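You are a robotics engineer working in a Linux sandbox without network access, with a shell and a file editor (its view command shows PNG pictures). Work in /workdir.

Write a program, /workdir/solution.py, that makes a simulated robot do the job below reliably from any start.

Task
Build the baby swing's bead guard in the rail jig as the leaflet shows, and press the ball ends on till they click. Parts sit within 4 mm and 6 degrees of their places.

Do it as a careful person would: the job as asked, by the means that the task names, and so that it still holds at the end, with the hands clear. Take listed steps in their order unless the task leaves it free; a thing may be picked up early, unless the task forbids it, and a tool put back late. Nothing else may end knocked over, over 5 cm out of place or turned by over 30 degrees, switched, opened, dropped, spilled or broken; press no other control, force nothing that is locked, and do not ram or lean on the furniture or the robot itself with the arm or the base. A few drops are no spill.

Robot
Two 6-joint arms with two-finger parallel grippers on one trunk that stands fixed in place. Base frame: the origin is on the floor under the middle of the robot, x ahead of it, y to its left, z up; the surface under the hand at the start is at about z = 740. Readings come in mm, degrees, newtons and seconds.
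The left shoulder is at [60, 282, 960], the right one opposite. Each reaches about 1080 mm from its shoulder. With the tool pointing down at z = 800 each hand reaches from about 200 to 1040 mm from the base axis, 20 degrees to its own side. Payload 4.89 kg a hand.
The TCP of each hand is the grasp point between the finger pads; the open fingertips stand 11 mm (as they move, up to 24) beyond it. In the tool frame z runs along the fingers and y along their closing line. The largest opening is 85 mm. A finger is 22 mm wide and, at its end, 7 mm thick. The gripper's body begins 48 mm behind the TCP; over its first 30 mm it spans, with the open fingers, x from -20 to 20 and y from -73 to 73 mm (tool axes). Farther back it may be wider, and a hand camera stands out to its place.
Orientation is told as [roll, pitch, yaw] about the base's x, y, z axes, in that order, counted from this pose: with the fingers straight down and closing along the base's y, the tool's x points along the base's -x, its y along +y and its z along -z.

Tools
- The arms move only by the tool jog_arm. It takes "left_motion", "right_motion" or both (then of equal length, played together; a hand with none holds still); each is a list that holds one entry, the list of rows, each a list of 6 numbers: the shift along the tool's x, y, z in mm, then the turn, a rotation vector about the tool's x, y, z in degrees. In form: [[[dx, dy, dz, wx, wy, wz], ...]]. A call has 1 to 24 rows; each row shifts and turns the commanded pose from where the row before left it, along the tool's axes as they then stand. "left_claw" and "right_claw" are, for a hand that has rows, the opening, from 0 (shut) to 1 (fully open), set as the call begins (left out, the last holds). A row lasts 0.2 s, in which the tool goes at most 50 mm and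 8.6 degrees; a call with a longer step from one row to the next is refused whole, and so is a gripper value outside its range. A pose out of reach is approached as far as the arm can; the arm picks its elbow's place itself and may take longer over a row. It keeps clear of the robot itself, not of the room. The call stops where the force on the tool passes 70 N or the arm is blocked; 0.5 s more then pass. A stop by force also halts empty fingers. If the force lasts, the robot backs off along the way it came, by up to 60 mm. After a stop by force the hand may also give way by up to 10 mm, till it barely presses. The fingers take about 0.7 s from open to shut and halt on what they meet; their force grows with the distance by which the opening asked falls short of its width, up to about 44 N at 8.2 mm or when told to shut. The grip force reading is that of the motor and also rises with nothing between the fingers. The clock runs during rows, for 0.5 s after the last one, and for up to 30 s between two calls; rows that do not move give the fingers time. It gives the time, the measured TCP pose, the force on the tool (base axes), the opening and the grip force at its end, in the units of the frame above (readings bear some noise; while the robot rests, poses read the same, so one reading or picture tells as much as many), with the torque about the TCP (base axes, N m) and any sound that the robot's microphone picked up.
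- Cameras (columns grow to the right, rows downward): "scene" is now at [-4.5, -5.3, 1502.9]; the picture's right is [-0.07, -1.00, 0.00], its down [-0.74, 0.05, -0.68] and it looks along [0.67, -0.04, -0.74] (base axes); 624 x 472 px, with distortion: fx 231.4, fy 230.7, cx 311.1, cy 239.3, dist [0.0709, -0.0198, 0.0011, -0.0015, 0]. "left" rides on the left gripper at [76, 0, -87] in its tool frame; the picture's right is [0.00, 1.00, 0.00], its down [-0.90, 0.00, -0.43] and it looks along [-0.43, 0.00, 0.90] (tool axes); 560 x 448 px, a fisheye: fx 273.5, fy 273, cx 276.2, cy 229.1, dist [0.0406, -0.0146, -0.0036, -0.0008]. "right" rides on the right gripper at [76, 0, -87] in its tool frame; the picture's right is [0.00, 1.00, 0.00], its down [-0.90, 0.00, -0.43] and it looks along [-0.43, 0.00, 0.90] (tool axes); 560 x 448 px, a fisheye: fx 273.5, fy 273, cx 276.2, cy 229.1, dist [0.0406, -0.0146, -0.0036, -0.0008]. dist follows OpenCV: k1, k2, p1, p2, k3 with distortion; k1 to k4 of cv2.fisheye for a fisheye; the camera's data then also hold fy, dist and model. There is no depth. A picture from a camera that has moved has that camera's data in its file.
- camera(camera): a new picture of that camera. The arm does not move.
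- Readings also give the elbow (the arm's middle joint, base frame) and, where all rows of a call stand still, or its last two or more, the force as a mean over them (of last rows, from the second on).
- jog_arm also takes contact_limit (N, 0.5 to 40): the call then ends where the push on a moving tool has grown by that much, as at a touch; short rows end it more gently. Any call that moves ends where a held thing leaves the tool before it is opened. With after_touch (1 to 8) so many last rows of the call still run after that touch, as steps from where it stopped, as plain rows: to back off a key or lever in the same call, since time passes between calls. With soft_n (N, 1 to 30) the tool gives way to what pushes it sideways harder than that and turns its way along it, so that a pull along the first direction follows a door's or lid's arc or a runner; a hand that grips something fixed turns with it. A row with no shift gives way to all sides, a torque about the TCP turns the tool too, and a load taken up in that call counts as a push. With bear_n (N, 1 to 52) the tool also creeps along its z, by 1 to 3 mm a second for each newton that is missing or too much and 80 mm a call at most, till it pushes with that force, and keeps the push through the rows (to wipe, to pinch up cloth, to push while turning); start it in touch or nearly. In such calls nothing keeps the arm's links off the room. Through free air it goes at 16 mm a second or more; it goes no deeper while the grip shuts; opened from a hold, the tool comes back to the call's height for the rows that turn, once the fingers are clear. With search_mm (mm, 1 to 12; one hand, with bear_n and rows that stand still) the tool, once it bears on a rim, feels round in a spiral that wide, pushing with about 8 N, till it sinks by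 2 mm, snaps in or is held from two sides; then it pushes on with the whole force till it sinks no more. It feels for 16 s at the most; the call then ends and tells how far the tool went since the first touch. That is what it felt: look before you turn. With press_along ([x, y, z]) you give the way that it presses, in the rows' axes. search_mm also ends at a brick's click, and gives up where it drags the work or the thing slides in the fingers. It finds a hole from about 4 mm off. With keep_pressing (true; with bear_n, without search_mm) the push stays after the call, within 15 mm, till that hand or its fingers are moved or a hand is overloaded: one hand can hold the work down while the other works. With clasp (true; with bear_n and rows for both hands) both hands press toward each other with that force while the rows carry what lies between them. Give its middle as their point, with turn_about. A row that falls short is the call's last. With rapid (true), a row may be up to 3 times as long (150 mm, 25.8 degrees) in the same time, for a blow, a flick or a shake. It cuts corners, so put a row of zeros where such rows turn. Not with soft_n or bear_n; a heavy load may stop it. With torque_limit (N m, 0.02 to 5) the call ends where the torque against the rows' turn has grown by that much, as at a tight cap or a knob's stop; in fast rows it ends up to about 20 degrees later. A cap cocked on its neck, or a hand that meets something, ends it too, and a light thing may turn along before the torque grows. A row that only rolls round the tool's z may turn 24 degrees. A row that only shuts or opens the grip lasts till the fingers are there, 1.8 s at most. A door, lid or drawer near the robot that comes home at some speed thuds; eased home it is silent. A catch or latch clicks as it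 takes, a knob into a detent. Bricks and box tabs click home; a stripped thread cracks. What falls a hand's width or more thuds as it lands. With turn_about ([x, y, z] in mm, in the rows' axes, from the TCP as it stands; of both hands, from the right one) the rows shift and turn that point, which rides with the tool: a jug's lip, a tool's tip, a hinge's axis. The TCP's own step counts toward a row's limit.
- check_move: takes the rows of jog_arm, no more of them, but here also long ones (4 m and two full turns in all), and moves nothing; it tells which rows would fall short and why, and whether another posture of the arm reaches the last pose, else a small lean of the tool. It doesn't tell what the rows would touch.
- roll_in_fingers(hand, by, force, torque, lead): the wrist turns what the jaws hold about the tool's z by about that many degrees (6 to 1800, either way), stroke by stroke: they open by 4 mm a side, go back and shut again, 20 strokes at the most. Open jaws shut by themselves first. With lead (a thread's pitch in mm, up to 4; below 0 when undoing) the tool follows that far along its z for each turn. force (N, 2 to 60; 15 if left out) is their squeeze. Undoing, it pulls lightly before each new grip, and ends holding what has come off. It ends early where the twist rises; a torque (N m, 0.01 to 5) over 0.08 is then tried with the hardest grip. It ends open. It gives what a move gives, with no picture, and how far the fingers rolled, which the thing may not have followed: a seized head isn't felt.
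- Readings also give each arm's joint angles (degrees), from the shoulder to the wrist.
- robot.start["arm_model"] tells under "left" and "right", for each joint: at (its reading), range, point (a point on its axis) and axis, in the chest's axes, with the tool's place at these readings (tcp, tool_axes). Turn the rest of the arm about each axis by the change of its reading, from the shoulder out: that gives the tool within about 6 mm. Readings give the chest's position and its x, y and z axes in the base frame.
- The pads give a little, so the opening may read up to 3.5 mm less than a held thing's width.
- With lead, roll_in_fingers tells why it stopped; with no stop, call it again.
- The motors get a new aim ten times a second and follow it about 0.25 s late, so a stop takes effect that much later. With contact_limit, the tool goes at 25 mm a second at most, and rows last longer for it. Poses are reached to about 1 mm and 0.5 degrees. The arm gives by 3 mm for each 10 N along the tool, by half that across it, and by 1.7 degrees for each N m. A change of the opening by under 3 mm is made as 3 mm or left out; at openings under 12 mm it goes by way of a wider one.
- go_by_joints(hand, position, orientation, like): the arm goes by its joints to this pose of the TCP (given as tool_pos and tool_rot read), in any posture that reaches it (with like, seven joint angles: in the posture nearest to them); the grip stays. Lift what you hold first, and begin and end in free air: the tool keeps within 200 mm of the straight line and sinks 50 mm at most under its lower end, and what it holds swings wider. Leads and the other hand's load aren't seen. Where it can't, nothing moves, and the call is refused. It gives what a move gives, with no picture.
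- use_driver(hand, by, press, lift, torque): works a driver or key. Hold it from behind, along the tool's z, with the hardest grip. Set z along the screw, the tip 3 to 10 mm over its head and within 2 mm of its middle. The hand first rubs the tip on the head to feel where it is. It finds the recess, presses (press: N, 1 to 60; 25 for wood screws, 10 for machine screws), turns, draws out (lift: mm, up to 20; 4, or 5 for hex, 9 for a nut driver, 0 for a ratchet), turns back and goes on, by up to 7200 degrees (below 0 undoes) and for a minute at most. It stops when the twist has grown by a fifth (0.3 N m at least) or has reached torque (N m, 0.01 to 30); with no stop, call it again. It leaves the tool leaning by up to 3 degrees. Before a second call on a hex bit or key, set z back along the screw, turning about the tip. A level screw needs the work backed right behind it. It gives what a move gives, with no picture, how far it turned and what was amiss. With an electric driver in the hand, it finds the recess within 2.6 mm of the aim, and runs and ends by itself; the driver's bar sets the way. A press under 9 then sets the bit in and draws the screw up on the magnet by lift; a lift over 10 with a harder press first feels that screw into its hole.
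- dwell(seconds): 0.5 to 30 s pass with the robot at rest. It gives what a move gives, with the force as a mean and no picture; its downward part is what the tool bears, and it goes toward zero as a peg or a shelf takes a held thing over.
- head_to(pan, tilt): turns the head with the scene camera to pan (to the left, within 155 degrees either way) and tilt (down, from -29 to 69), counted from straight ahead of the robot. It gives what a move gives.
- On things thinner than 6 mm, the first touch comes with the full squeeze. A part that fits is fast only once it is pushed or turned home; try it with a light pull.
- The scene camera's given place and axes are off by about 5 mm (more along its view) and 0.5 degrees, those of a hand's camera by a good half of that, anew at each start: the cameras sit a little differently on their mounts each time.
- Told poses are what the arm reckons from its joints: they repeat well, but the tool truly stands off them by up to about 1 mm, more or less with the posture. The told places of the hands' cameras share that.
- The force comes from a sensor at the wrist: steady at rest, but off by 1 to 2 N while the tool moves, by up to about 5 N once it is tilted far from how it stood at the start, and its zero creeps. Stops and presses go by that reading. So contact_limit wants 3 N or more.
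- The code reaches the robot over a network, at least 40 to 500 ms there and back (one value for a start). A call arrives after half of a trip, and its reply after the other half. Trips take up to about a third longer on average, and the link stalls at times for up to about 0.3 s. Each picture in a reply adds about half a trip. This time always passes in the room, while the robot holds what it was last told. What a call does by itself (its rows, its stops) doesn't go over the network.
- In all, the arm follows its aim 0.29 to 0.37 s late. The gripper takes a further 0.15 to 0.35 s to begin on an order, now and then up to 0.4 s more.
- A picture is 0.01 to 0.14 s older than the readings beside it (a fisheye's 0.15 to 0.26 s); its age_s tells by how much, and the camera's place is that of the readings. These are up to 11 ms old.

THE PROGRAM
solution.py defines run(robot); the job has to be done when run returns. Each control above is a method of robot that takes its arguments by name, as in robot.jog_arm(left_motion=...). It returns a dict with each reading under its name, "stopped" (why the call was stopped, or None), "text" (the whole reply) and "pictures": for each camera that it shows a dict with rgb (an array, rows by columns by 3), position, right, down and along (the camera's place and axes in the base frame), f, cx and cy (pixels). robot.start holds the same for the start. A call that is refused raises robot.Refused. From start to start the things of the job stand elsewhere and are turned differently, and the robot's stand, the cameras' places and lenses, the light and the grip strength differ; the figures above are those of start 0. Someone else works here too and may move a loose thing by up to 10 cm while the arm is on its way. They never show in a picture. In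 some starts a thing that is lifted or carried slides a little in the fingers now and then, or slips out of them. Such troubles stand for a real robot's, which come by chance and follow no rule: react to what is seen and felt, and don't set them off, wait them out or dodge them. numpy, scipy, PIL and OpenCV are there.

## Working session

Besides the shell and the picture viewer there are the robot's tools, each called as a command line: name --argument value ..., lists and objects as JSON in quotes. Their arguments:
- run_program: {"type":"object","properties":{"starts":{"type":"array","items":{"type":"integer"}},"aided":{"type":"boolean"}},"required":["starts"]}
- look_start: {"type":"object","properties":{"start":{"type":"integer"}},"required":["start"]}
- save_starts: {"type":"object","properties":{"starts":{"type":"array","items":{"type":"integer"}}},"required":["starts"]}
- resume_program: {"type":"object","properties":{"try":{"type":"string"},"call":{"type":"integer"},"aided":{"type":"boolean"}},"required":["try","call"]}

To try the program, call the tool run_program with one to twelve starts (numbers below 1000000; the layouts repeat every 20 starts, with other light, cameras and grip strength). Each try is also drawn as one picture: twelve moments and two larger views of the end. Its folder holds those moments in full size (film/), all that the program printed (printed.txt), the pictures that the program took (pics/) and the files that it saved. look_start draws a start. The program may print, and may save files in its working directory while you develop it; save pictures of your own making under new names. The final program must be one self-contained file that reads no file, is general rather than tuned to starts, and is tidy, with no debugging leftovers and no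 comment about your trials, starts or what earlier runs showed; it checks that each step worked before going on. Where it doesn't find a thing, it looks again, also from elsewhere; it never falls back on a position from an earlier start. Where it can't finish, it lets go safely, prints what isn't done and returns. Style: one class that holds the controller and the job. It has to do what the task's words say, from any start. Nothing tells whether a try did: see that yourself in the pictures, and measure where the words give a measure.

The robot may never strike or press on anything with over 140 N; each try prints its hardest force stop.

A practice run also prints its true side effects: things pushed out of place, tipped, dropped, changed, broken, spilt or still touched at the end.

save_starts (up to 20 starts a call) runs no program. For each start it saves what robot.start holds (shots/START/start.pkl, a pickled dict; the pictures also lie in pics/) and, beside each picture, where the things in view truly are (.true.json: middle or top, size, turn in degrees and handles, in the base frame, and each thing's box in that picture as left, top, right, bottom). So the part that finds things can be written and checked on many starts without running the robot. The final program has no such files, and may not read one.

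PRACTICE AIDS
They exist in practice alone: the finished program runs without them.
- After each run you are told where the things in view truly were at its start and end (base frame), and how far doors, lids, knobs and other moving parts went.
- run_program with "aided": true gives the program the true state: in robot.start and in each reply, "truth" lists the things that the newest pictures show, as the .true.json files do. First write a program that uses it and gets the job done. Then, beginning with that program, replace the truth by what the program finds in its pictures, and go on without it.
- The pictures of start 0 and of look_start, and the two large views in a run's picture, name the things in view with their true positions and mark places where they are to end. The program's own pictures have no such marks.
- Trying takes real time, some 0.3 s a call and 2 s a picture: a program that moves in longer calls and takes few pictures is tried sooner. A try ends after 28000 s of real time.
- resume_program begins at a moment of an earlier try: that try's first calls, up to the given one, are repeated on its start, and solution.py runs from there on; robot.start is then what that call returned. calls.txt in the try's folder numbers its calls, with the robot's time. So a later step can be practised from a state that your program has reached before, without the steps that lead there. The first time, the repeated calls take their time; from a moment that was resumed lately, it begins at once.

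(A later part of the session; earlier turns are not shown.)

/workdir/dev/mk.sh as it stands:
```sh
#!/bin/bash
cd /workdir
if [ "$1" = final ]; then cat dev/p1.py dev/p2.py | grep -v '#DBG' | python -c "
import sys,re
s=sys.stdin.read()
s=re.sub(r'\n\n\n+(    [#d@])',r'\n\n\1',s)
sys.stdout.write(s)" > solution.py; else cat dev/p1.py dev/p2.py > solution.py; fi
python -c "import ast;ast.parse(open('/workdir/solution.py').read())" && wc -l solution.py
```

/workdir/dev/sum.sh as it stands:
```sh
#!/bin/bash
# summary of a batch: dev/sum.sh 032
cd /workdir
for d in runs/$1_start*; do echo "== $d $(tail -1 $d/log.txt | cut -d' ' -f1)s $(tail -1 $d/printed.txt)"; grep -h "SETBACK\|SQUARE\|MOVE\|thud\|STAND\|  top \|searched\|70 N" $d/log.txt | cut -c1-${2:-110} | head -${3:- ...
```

```bash
cd /workdir; sed -n 330,720p dev/p2.py
```

```text
        item, width, self.last_plan = plan.item, KINDS[plan.item.name].width, plan
        self.use(plan.hand)

        def grasp():
            period = KINDS[item.name].period
            yaw = plan.yaw + (wrap(yaw_of(item) - plan.yaw, period) if period else 0)
            return grasp_pose(item, yaw, plan.lean, plan.shift)

        views = []
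        if "rail" in item.name:   # from the side, both of its ends show
            views.append(self.view_from(at_height(item.centre, 940), wrap(yaw_of(item) + 90, 180)))
        if item.name == "spindle":   # from the side, it shows against the table rather than its stand
            self.travel(raised(grasp(), 60) + vec(0, 90, 0, 0, 0, 0), plan.gap)
            views.append(self.look())
        if item.name == "ball" and self.failed:   # it may have tumbled
            views.append(self.look_down_on(item))
        self.travel(raised(grasp(), 60), plan.gap)
        views.append(self.look())
        slack, least = (2, 0.4) if item.name == "spindle" else (4, 0.55)
        found = self.measure(views, item, slack, least)
        if not found:
            found = self.measure([self.view_from(at_height(item.centre, 950) + vec(20, 40, 0))], item, slack, least)
            self.travel(raised(grasp(), 60))
        if not found or apart(item.centre, found.centre) > 10:
            raise Setback(f"the {item.name} is not where it was")
        item = found
        pose = grasp()
        self.settle(raised(pose, 60 if item.name == "spindle" else 32))
        if self.lower(pose[2]):
            raise Setback(f"the fingers met something beside the {item.name}")
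        self.grip(0)
        if not width - (4.5 if item.name == "ball" else 3.5) < self.read("finger_gap") < width + 2:
            self.grip(plan.gap)
            raise Setback(f"the {item.name} did not come between the fingers")
        self.loose.remove(plan.item)
        self.hold(item)
        self.held.centre[1] = 0
        if item.name != "spindle":
            self.check_hold(self.look(), [2, 0.3, 0, 0, 0, 1.0 if KINDS[item.name].period else 0])
        self.rise(pose[2] + 45)
        if item.name == "ball" and (self.read("finger_gap") < width - 1.8
                                    or any(find_hole(view, item) is not None for view in views)):
            raise Setback("the ball has tumbled")

    # ---- setting parts down

    def pose_for(self, goal, plan, z):
        """The pose in which the part in hand stands upright over its goal, with its middle at a height."""
        axes = tool_axes([0, -plan.lean, plan.last_yaw])
        upright = (axes @ self.held.axes)[:, 2]
        axes = turn(np.degrees(np.cross(upright, UP))) @ axes
        period = KINDS[goal.name].period
        if period:
            axes = about_z(wrap(yaw_of(goal) - heading(axes @ self.held.axes[:, 0]), period)) @ axes
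        angles = Rotation.from_matrix(axes @ TOOL_AT_REST).as_euler("xyz", degrees=True)
        return vec(*(at_height(goal.centre, z) - axes @ self.held.centre), *angles)

    def let_go(self, gap):
        self.held = None
        self.grip(gap)

    def goal(self, step, base=None):
        (name, along, z), base = step, base or self.work
        return Thing(name, at_height(base.centre + along * base.axes[:, 0], z), base.axes)

    def feel_down(self, lowest, play, pushes=4):
        """Go down to a height, feeling for the way where the part catches; tells whether it got there."""
        for push in range(pushes):
            if push > 1:
                self.press(8, 2, search_mm=push + 1)
                self.log("  searched", self.pose(), self.reading["text"].split("first touch")[-1][:40].replace("\n", " "))  #DBG
            self.lower(lowest, 9 if push else 6)
            self.log("  lowered", push, self.pose(), "lowest", lowest)  #DBG
            if self.pose()[2] < lowest + play:
                return True
        return False

    def insert(self, step, plan):
        """Bring the part in hand over its place and down onto it."""
        name, _, z = step
        entry = {"dark rail": TABLE + 26, "spindle": SEATED + 13}.get(name, TABLE + 164) + z - bottom_of(self.goal(step))
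        for attempt in range(3):
            self.travel(self.pose_for(self.goal(step), plan, entry + 18))
            view = self.look()
            if not self.check_hold(view, [2, 0.3, 2, 0.5, 3, 0.5 if KINDS[name].period else 0]):
                raise Setback(f"the {name} slipped in the fingers")
            if "rail" not in name and not self.sight(view):
                raise Setback("the work is not seen where it was")
            self.settle(self.pose_for(self.goal(step), plan, entry + 8))
            lowest = self.pose_for(self.goal(step), plan, z - 4)[2]
            play, pushes = (12, attempt + 1) if name == "ball" else (10, 4)   # rubbing on a peg turns its spindle
            if self.feel_down(max(lowest, LOWEST_ON_SPINDLE) if name in BEADS else lowest, play, pushes):
                return
            self.rise(self.pose_for(self.goal(step), plan, entry + 18)[2])
        raise Setback(f"the {name} does not go in")

    def put_down(self, plan, spot):
        self.travel(self.pose_for(spot, plan, spot.centre[2] + 45))
        self.check_hold(self.look(), [2, 0.3, 2, 0.5, 3, 0])
        self.settle(self.pose_for(spot, plan, spot.centre[2] + 30))
        if spot.name == "spindle":
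            self.feel_down(self.pose()[2] - 35, 14)
        elif self.lower(self.pose()[2] - 42):
            self.move(raised(self.pose(), 1.5))
        self.let_go(plan.gap)
        self.loose.append(spot)
        self.rise(self.pose()[2] + 50)
        if spot.name == "ball":
            self.stand_up(spot)

    def stands(self, ball):
        """Feel whether a ball on the table stands on its flat: then its top is 3.4 mm lower than otherwise."""
        pose = tool_pose(at_height(ball.centre, top_of(ball) + finger_reach(0)))
        self.travel(raised(pose, 30), 0)
        self.settle(raised(pose, 15))
        self.lower(pose[2] - 5)
        height = self.pose()[2] - pose[2]
        self.log("  top", height)  #DBG
        self.rise(pose[2] + 30)
        return height < -0.4   # the touch ends 2 mm deep

    def roll(self, ball, hole, distance):
        """Bring a ball's hole round to the bottom: pinched lightly and dragged, it turns like a wheel."""
        tilt, drags = np.degrees(np.arccos(hole[2])), []
        for aside, back in product((0, 180, 20, 200, -20, 160), (0, 1)):
            start = tool_pose(at_height(ball.centre, TABLE + 33.5), wrap(heading(hole) + aside))
            angle = 180 - tilt - 360 * back
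            way = about_z(heading(hole) + wrap(aside, 180))[:, 0] * angle / ROLL_PER_MM
            cost = sum(comfort(self.hand, pose, 950, distance, 42) for pose in (start, start + vec(*way, 0, 0, 0)))
            drags.append((cost + abs(wrap(aside, 180)) / 3 + 20 * back + max(330 - start[0] - way[0], 0), start, way))
        cost, start, way = min(drags, key=lambda drag: drag[0])
        if cost == np.inf:
            raise Setback("there is no room to roll the ball")
        self.travel(raised(start, 40), 42)
        self.settle(raised(start, 30))
        if not self.lower(start[2]):
            self.jog([STILL] * 6, 25)
            self.jog([STILL] * 3 + [[*map(float, way @ tool_axes(start[3:]) / 16), 0, 0, 0]] * 16, bear_n=4)
            self.log("  dragged", way, self.pose(), self.read("ft_force"), self.read("finger_gap"))  #DBG
            self.look()  #DBG
            self.grip(42)
            ball.centre = ball.centre + way
        self.rise(start[2] + 50)

    def stand_up(self, ball):
        """See to it that a ball that was laid down stands on its flat."""
        distance = room([other for other in self.things() if other is not ball])
        for attempt in range(6):
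            view = self.look_down_on(ball)
            found = [item for item in find([view], "ball", ball.centre, 90, 1) if item.quality > 0.25]
            if not found or distance(found[0].centre[None]) < 80:
                return
            ball.centre = found[0].centre
            hole = find_hole(view, ball)
            self.log("  STAND", [round(f.quality, 2) for f in found], ball.centre, hole is not None and 10 * hole)  #DBG
            if hole is None and self.stands(ball):
                return
            self.roll(ball, about_z(180 + 75 * attempt)[:, 0] if hole is None else hole, distance)

    def free_spot(self, item):
        """An open place on the table for a part, near to where it is."""
        distance = room([other for other in self.things() if other is not item])
        shape = hull_points(Thing(item.name, (0, 0, 0), self.jig.axes)) * [1, 1, 0]
        spots = at_height(self.jig.centre, TABLE) + box(range(-220, -90, 15), range(-280, 281, 15), [0])
        enough = 130 if item.name == "ball" else 50
        spot = max(spots, key=lambda spot: min(distance(spot + shape), enough) - apart(spot, item.centre) / 40)
        return Thing(item.name, at_height(spot, TABLE + KINDS[item.name].middle), self.jig.axes)

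    def make_room(self):
        """Move the small parts that the finished work would hem in."""
        later = [self.goal(step) for step in self.todo if step[0] != "ball"]
        for item in [item for item in self.loose if item.name in SMALL and apart(item.centre, self.jig.centre) < 220]:
            spot = self.free_spot(item)
            now, then = self.plan(spot, [item]), self.plan(spot, [item], later)
            if then.cost > now.cost + 25:
                self.log("MOVE", item.name, item.centre, now.cost, then.cost, spot.centre)  #DBG
                self.pick(now)
                self.put_down(now, spot)

    # ---- the leaflet's steps

    def fetch(self, step):
        """Take the part for a step, fit it and draw the hand back."""
        name = step[0]
        plan = self.plan(self.goal(step), [item for item in self.loose if item.name == name])
        if plan.cost == np.inf:
            raise Setback(f"no {name} is in sight and in reach")
        self.log("STEP", step[:2], plan.hand, "cost %.0f yaw %.0f/%.0f lean %d shift %d gap %d" % (plan.cost, plan.yaw, plan.last_yaw, plan.lean, plan.shift, plan.gap), plan.item.centre)  #DBG
        self.use(plan.hand)
        if "rail" in name and not any(self.sight(self.view_from(at_height(self.jig.centre, 950) + vec(back, 0, 0)))
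                                      for back in (0, 60, -60)):
            raise Setback("the jig is not where it was")
        if not self.built:
            self.set_jig(self.work)
        self.pick(plan)
        self.insert(step, plan)
        if name == "ball" and not self.clicked:
            self.press_down(22)
        self.let_go(plan.gap)
        self.move(at_level(self.pose(), 950 if self.built else 880), rest=2)

    def over(self, part, tips, yaw):
        """A pose in reach of the hand in use, or else the other, with the shut fingertips at a height over a part."""
        for hand, lean in product(self.hands(), (0, 12, 24)):
            pose = tool_pose(at_height(part.centre, tips) - finger_reach(0) * tool_axes([0, -lean, yaw])[:, 2], yaw, lean)
            if stretch(hand, at_level(pose, 960)) < 800:
                self.use(hand)
                return pose
        raise Setback(f"the {part.name} is out of reach")

    def press_home(self, step):
        """Press on a ball's top till it clicks."""
        for force in (26, 32, 40):
            if self.clicked:
                return
            self.travel(self.over(self.goal(step), TABLE + 205, 0), 0)
            self.sight(self.look())
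            self.settle(self.over(self.goal(step), TABLE + 190, 0))
            self.lower(self.pose()[2] - 18)
            self.press_down(force)
            self.rise(965)
        if not self.clicked:
            raise Setback("the ball does not click")

    def square_up(self, step, found):
        """Turn a cube square to the rail by shutting the fingers on it."""
        for _ in range(3):
            if found is None or abs(wrap(yaw_of(found) - yaw_of(self.work), 90)) < 3.5:
                return
            pose = self.over(found, bottom_of(found) + 15, yaw_of(self.work) - 90)
            self.log("  SQUARE", yaw_of(found))  #DBG
            self.travel(at_level(pose, 950), 50)
            self.settle(at_level(pose, 935))
            if not self.lower(max(pose[2], LOWEST_ON_SPINDLE)):
                self.grip(0)
                self.grip(50)
            self.move(at_level(pose, 950), rest=2)
            found = self.in_place(step)

    def review(self, step):
        """After a setback: survey the table anew and see whether the step's part is in its place after all."""
        self.survey()
        loose = [item for item in self.loose if item.name == step[0] and item.quality > 0.25]
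        missing = len(loose) < sum(name == step[0] for name, _, _ in self.todo)
        return self.in_place(step, 0.35 if missing else 0.65, from_here=False)

    def do_step(self, step, again):
        found = again and self.review(step)
        if not found:
            self.clicked = False
            self.fetch(step)
            found = self.in_place(step)
        if not found:
            raise Setback(f"the {step[0]} is not seen in its place")
        if step[0] == "red cube":
            self.square_up(step, found)
        if step[0] == "ball":
            self.press_home(step)
        self.built.append(self.goal(step, self.jig))
        self.todo.remove(step)

    def prepare(self, again):
        self.find_jig()
        self.calibrate_cameras()
        self.make_room()

    def free_hand(self):
        """Lay down what the hand holds and lift it clear."""
        if self.held:
            self.rise(950)
            source = self.last_plan.item
            self.put_down(self.last_plan, source if source.name == "spindle" else self.free_spot(self.in_hand()))
        self.rise(900)

    def persist(self, action):
        """Try something till it works; the action is told whether it has failed before."""
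        for attempt in range(8):
            try:
                if attempt:
                    self.free_hand()
                return action(attempt > 0)
            except (Setback, self.robot.Refused) as setback:
                print(f"Setback: {setback}.")
                self.log("SETBACK", setback)  #DBG
                self.failed += [self.last_plan] if self.last_plan else []
        raise Setback("giving up")

    def build(self):
        with suppress(Setback):
            self.persist(self.prepare)
            while self.todo:
                self.persist(partial(self.do_step, self.todo[0]))
        with suppress(Setback, self.robot.Refused):
            self.free_hand()
        with suppress(Setback, self.robot.Refused):
            self.park()
        print("Not fitted: " + ", ".join(step[0] for step in self.todo) if self.todo else "The bead guard is built.")


def run(robot):
    BeadGuard(robot).build()
```

```bash
cd /workdir; dev/sum.sh 032 130 12; ls runs/032_start250 | head -30
```

```text
== runs/032_start238 770s The bead guard is built.
114 SETBACK the dark rail slipped out of the fingers
180   searched [749.3,-70.7,782.6,0.1,-2.9,89.9] : [-1.1, -1.7, -7.9] chest position: [-0
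== runs/032_start239 712s The bead guard is built.
478   searched [599.5,-151.0,856.5,0.2,-3.5,0.0] : [-0.4, 0.7, -47.0] chest position: [0.
== runs/032_start242 784s The bead guard is built.
142   searched [601.0,80.1,781.4,-0.2,1.5,-89.8] : [1.3, 0.9, -7.1] chest position: [0.0,
== runs/032_start246 683s The bead guard is built.
86 MOVE plain barrel [805.5,184.2,753.0] 18.0 inf [574.9,70.1,753.0]
== runs/032_start250 665s The bead guard is built.
133   searched [699.8,30.3,782.1,-0.1,-3.7,89.9] : [0.3, -1.2, -7.9] chest position: [0.0
== runs/032_start251 711s The bead guard is built.
89 MOVE blue barrel [705.9,-155.7,753.0] 17.3 67.7 [490.4,-96.2,753.0]
== runs/032_start252 728s The bead guard is built.
170   searched [603.8,108.7,878.0,0.1,0.7,0.2] : [-0.7, 0.5, -6.2] chest position: [0.0
== runs/032_start253 836s The bead guard is built.
calls.txt
film
film.png
log.txt
pics
printed.txt
solution.py
v001.pkl
v002.pkl
v003.pkl
v004.pkl
v005.pkl
v006.pkl
v007.pkl
v008.pkl
v009.pkl
v010.pkl
v011.pkl
v012.pkl
v013.pkl
v014.pkl
v015.pkl
v016.pkl
v017.pkl
v018.pkl
v019.pkl
v020.pkl
v021.pkl
v022.pkl
v023.pkl
```

View /workdir/runs/032_start253/film.png

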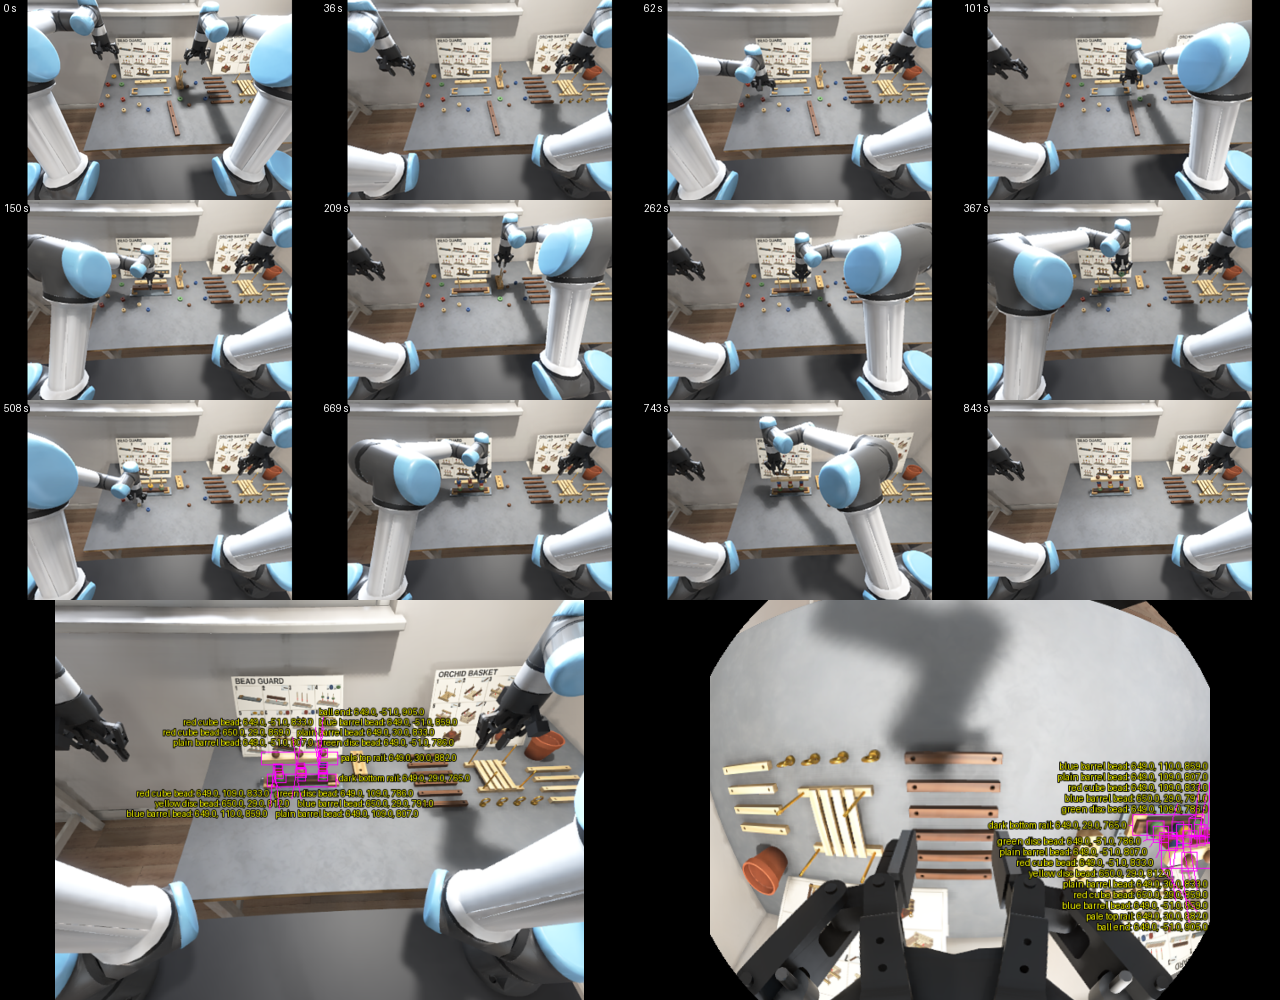

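```bash
cd /workdir; sed -n 25,110p runs/032_start238/log.txt | cut -c1-190; ls runs/032_start238/film
```

```text
30   found blue barrel [583.0,-69.2,753.0] 0.0 q 0.68
30   found green disc [616.0,191.3,748.0] 0.0 q 0.74
30   found green disc [667.8,-205.6,748.0] 0.0 q 0.63
30   found plain barrel [773.9,280.5,753.0] 0.0 q 0.85
30   found plain barrel [795.8,182.0,753.0] 0.0 q 0.82
30   found plain barrel [422.7,106.0,753.0] 0.0 q 0.69
30   found red cube [917.8,185.6,753.0] 42.6 q 0.89
30   found red cube [869.2,281.0,753.0] 63.3 q 0.86
30   found red cube [691.4,142.0,753.0] 41.1 q 0.81
30   found yellow disc [536.3,-6.8,748.0] 0.0 q 0.46
30   found ball [672.3,-272.9,750.5] 0.0 q 0.83
30   found ball [536.7,-241.1,750.5] 0.0 q 0.81
30   found ball [802.9,-386.5,750.5] 0.0 q 0.60
30   spindles [0.26, 0.25, 0.24]
30   travel 3 z 838.0 838.0 cost 0.0 [691.4,142.0,838.0,0.0,0.0,0.0]
37   view 10
37   travel 3 z 838.0 838.0 cost 0.0 [691.4,142.0,838.0,0.0,0.0,90.0]
41   view 11
41   travel 3 z 838.0 838.0 cost 0.0 [691.4,142.0,838.0,0.0,0.0,-90.0]
48   view 12
48   travel 3 z 860.0 860.0 cost 0.0 [741.4,222.0,883.0,0.0,0.0,0.0]
54   view 13
54   travel 3 z 882.5 882.5 cost 0.0 [741.4,62.0,883.0,0.0,0.0,0.0]
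56   view 14
56   travel 3 z 882.9 882.9 cost 0.0 [641.4,142.0,923.0,0.0,0.0,0.0]
59   view 15
59   travel 3 z 923.1 923.1 cost 0.0 [500.0,480.0,1050.0,0.0,0.0,0.0]
64   travel 3 z 833.0 833.0 cost 0.0 [667.8,-205.6,833.0,0.0,0.0,0.0]
69   view 16
69   travel 3 z 833.0 833.0 cost 0.0 [667.8,-205.6,833.0,0.0,0.0,90.0]
73   view 17
73   travel 3 z 833.0 833.0 cost 0.0 [667.8,-205.6,833.0,0.0,0.0,-90.0]
80   view 18
80   travel 3 z 860.0 860.0 cost 0.0 [717.8,-125.6,878.0,0.0,0.0,0.0]
85   view 19
85   travel 3 z 878.0 878.0 cost 0.0 [717.8,-285.6,878.0,0.0,0.0,0.0]
88   view 20
88   travel 3 z 877.9 877.9 cost 0.0 [617.8,-205.6,918.0,0.0,0.0,0.0]
91   view 21
91   jig [750.9,-70.1,759.0] sup 0.90
91   found stand [819.9,-295.0,754.0] 12.3 q 0.58
91   found dark rail [669.7,-22.2,753.0] 84.9 q 0.65
91   found pale rail [849.5,-5.8,750.0] 98.9 q 0.67
91   found blue barrel [449.3,-326.9,753.0] 0.0 q 0.90
91   found blue barrel [528.7,-412.7,753.0] 0.0 q 0.83
91   found blue barrel [586.3,-67.5,753.0] 0.0 q 0.73
91   found green disc [620.1,190.4,748.0] 0.0 q 0.75
91   found green disc [665.4,-204.7,748.0] 0.0 q 0.65
91   found plain barrel [777.9,280.7,753.0] 0.0 q 0.85
91   found plain barrel [798.7,181.8,753.0] 0.0 q 0.82
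91   found plain barrel [426.8,105.7,753.0] 0.0 q 0.81
91   found red cube [871.7,280.9,753.0] 63.5 q 0.91
91   found red cube [920.8,187.1,753.0] 42.9 q 0.90
91   found red cube [696.7,143.3,753.0] 41.7 q 0.82
91   found yellow disc [539.9,-6.0,748.0] 0.0 q 0.54
91   found ball [670.2,-271.8,750.5] 0.0 q 0.86
91   found ball [534.2,-239.0,750.5] 0.0 q 0.85
91   found ball [800.7,-385.7,750.5] 0.0 q 0.65
91   spindles [0.59, 0.59, 0.57]
91 STEP ('dark rail', 0) right cost 7 yaw 85/-90 lean 0 shift 0 gap 44 [669.7,-22.2,753.0]
91   travel 3 z 917.7 917.7 cost 0.0 [750.9,-70.1,950.0,0.0,0.0,0.0]
98   view 22
98   sight [751.2,-69.5,759.0] 90.0 sup 0.90 seen 1.00
98   travel 3 z 940.0 940.0 cost 0.0 [669.7,-22.2,940.0,0.0,0.0,-5.1]
101   view 23
101   travel 3 z 830.3 830.3 cost 0.0 [669.7,-22.2,830.3,0.0,0.0,84.9]
107   view 24
107   measure dark rail [669.3,-20.8,753.0] d [-0.5,1.4] 84.9 sup 0.87 seen 1.00 match 0.95
112   view 25
112   hold [0.5,-0.5,17.3] d [0.9,-0.5,0.0] [0.0,0.0,0.1] sup 0.84 seen 0.53 gap 30.0
114   heard None stopped in row 2 (right hand): the held thing left the tool; the commanded pose is now the [669.8,-21.5,815.5,0.0,-0.1,84.8] [-0.1, -0.3, -1.1] 0.0
114 SETBACK the dark rail slipped out of the fingers
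115   travel 3 z 899.3 899.3 cost 0.0 [552.2,-145.0,1050.0,0.0,0.0,0.0]
120   view 26
120   travel 3 z 1050.0 1050.0 cost 0.0 [762.2,-145.0,1050.0,0.0,0.0,0.0]
123   view 27
123   travel 3 z 1049.3 1049.3 cost 0.0 [842.2,-375.0,1050.0,0.0,0.0,0.0]
125   view 28
125   travel 3 z 1050.0 1050.0 cost 0.0 [592.2,-365.0,1050.0,0.0,0.0,0.0]
128   view 29
128   travel 3 z 1050.0 1050.0 cost 0.0 [500.0,-480.0,1050.0,0.0,0.0,0.0]
130   travel 3 z 1050.0 1050.0 cost 0.0 [552.2,75.0,1050.0,0.0,0.0,0.0]
133   view 30
133   travel 3 z 1049.8 1049.8 cost 0.0 [762.2,75.0,1050.0,0.0,0.0,0.0]
136   view 31
136   travel 3 z 1049.1 1049.1 cost 0.0 [842.2,305.0,1050.0,0.0,0.0,0.0]
00_0s.png
01_35s.png
02_58s.png
03_96s.png
04_141s.png
05_180s.png
06_252s.png
07_316s.png
08_441s.png
09_606s.png
10_675s.png
11_775s.png
```

```bash
cd /workdir; dev/mk.sh final; grep -n "DBG\|self.log\|dump\|pickle\|open(" solution.py; python -m pyflakes solution.py 2>&1 | head; awk 'length>125' solution.py | wc -l; awk '{ if (length>m) m=length } END {print m}' solution.py; grep -n "#" solution.py | cut -c1-170; sed -n 340,358p solution.py
```

```text
1239 solution.py
python3.13: No module named pyflakes
2
130
13:# ---------------------------------------------------------------- geometry (mm, degrees)
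84:# ---------------------------------------------------------------- the parts
105:HOLES = (80, 0, -80)   # along a rail, from the left
132:LOWEST_ON_SPINDLE = TABLE + 121   # of the TCP, where the spindle's peg nearly meets the palm
154:# ---------------------------------------------------------------- pictures
195:    logs[..., 0] += clipped * np.maximum(green + 0.33 * (green - blue) - red, 0)   # the red that bright wood loses
335:# ---------------------------------------------------------------- finding things on the table
455:# ---------------------------------------------------------------- reach and room
456:# A pose is the TCP's x, y, z, roll, pitch and yaw.
462:HIGH = 1050   # of the TCP, clear of everything on the table
644:# ---------------------------------------------------------------- the robot
647:SEATED = TABLE + 25   # the middle of the dark rail in the jig
648:ROLL_PER_MM = 2.3   # degrees, of a pinched ball that is dragged
649:BENCH_BEHIND_JIG = 370   # the jig is screwed to the bench, and the bench stands against the wall
686:    # ---- readings
704:    # ---- motion
811:    # ---- finding things
922:    # ---- taking parts
958:        if "rail" in item.name:   # from the side, both of its ends show
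960:        if item.name == "spindle":   # from the side, it shows against the table rather than its stand
963:        if item.name == "ball" and self.failed:   # it may have tumbled
993:    # ---- setting parts down
1037:            play, pushes = (12, attempt + 1) if name == "ball" else (10, 4)   # rubbing on a peg turns its spindle
1065:        return height < -0.4   # the touch ends 2 mm deep
1121:    # ---- the leaflet's steps
def template(name, yaw):
    """A top view of a kind of part that rewards its colour inside its outline and punishes it just outside."""
    solids = [s[:, :2] / CELL for s in placed(Thing(name, (0, 0, 0), about_z(yaw)))]
    half = int(np.abs(np.vstack(solids)).max()) + 7
    inside = np.zeros((2 * half + 1, 2 * half + 1), np.uint8)
    for solid in solids:
        cv2.fillConvexPoly(inside, cv2.convexHull(np.int32(np.round((solid + half) * 16))), 1, shift=4)
    distance = cv2.distanceTransform(1 - inside, cv2.DIST_L2, 3)
    margin = (distance > 1.5) & (distance < 5)
    return np.float32(inside / inside.sum() - margin / margin.sum())


def scan(views, name, middle, span, count):
    """The likeliest places of a kind of part within span of middle, judged by colour alone."""
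    part, steps = KINDS[name], np.arange(-span, span, CELL)
    grid = np.dstack([*np.meshgrid(middle[0] + steps, middle[1] + steps), np.full((len(steps),) * 2, TABLE + part.middle)])
    total, weights = 0.0, 1e-3
    for view in views:
        uv = project(view, grid)
```

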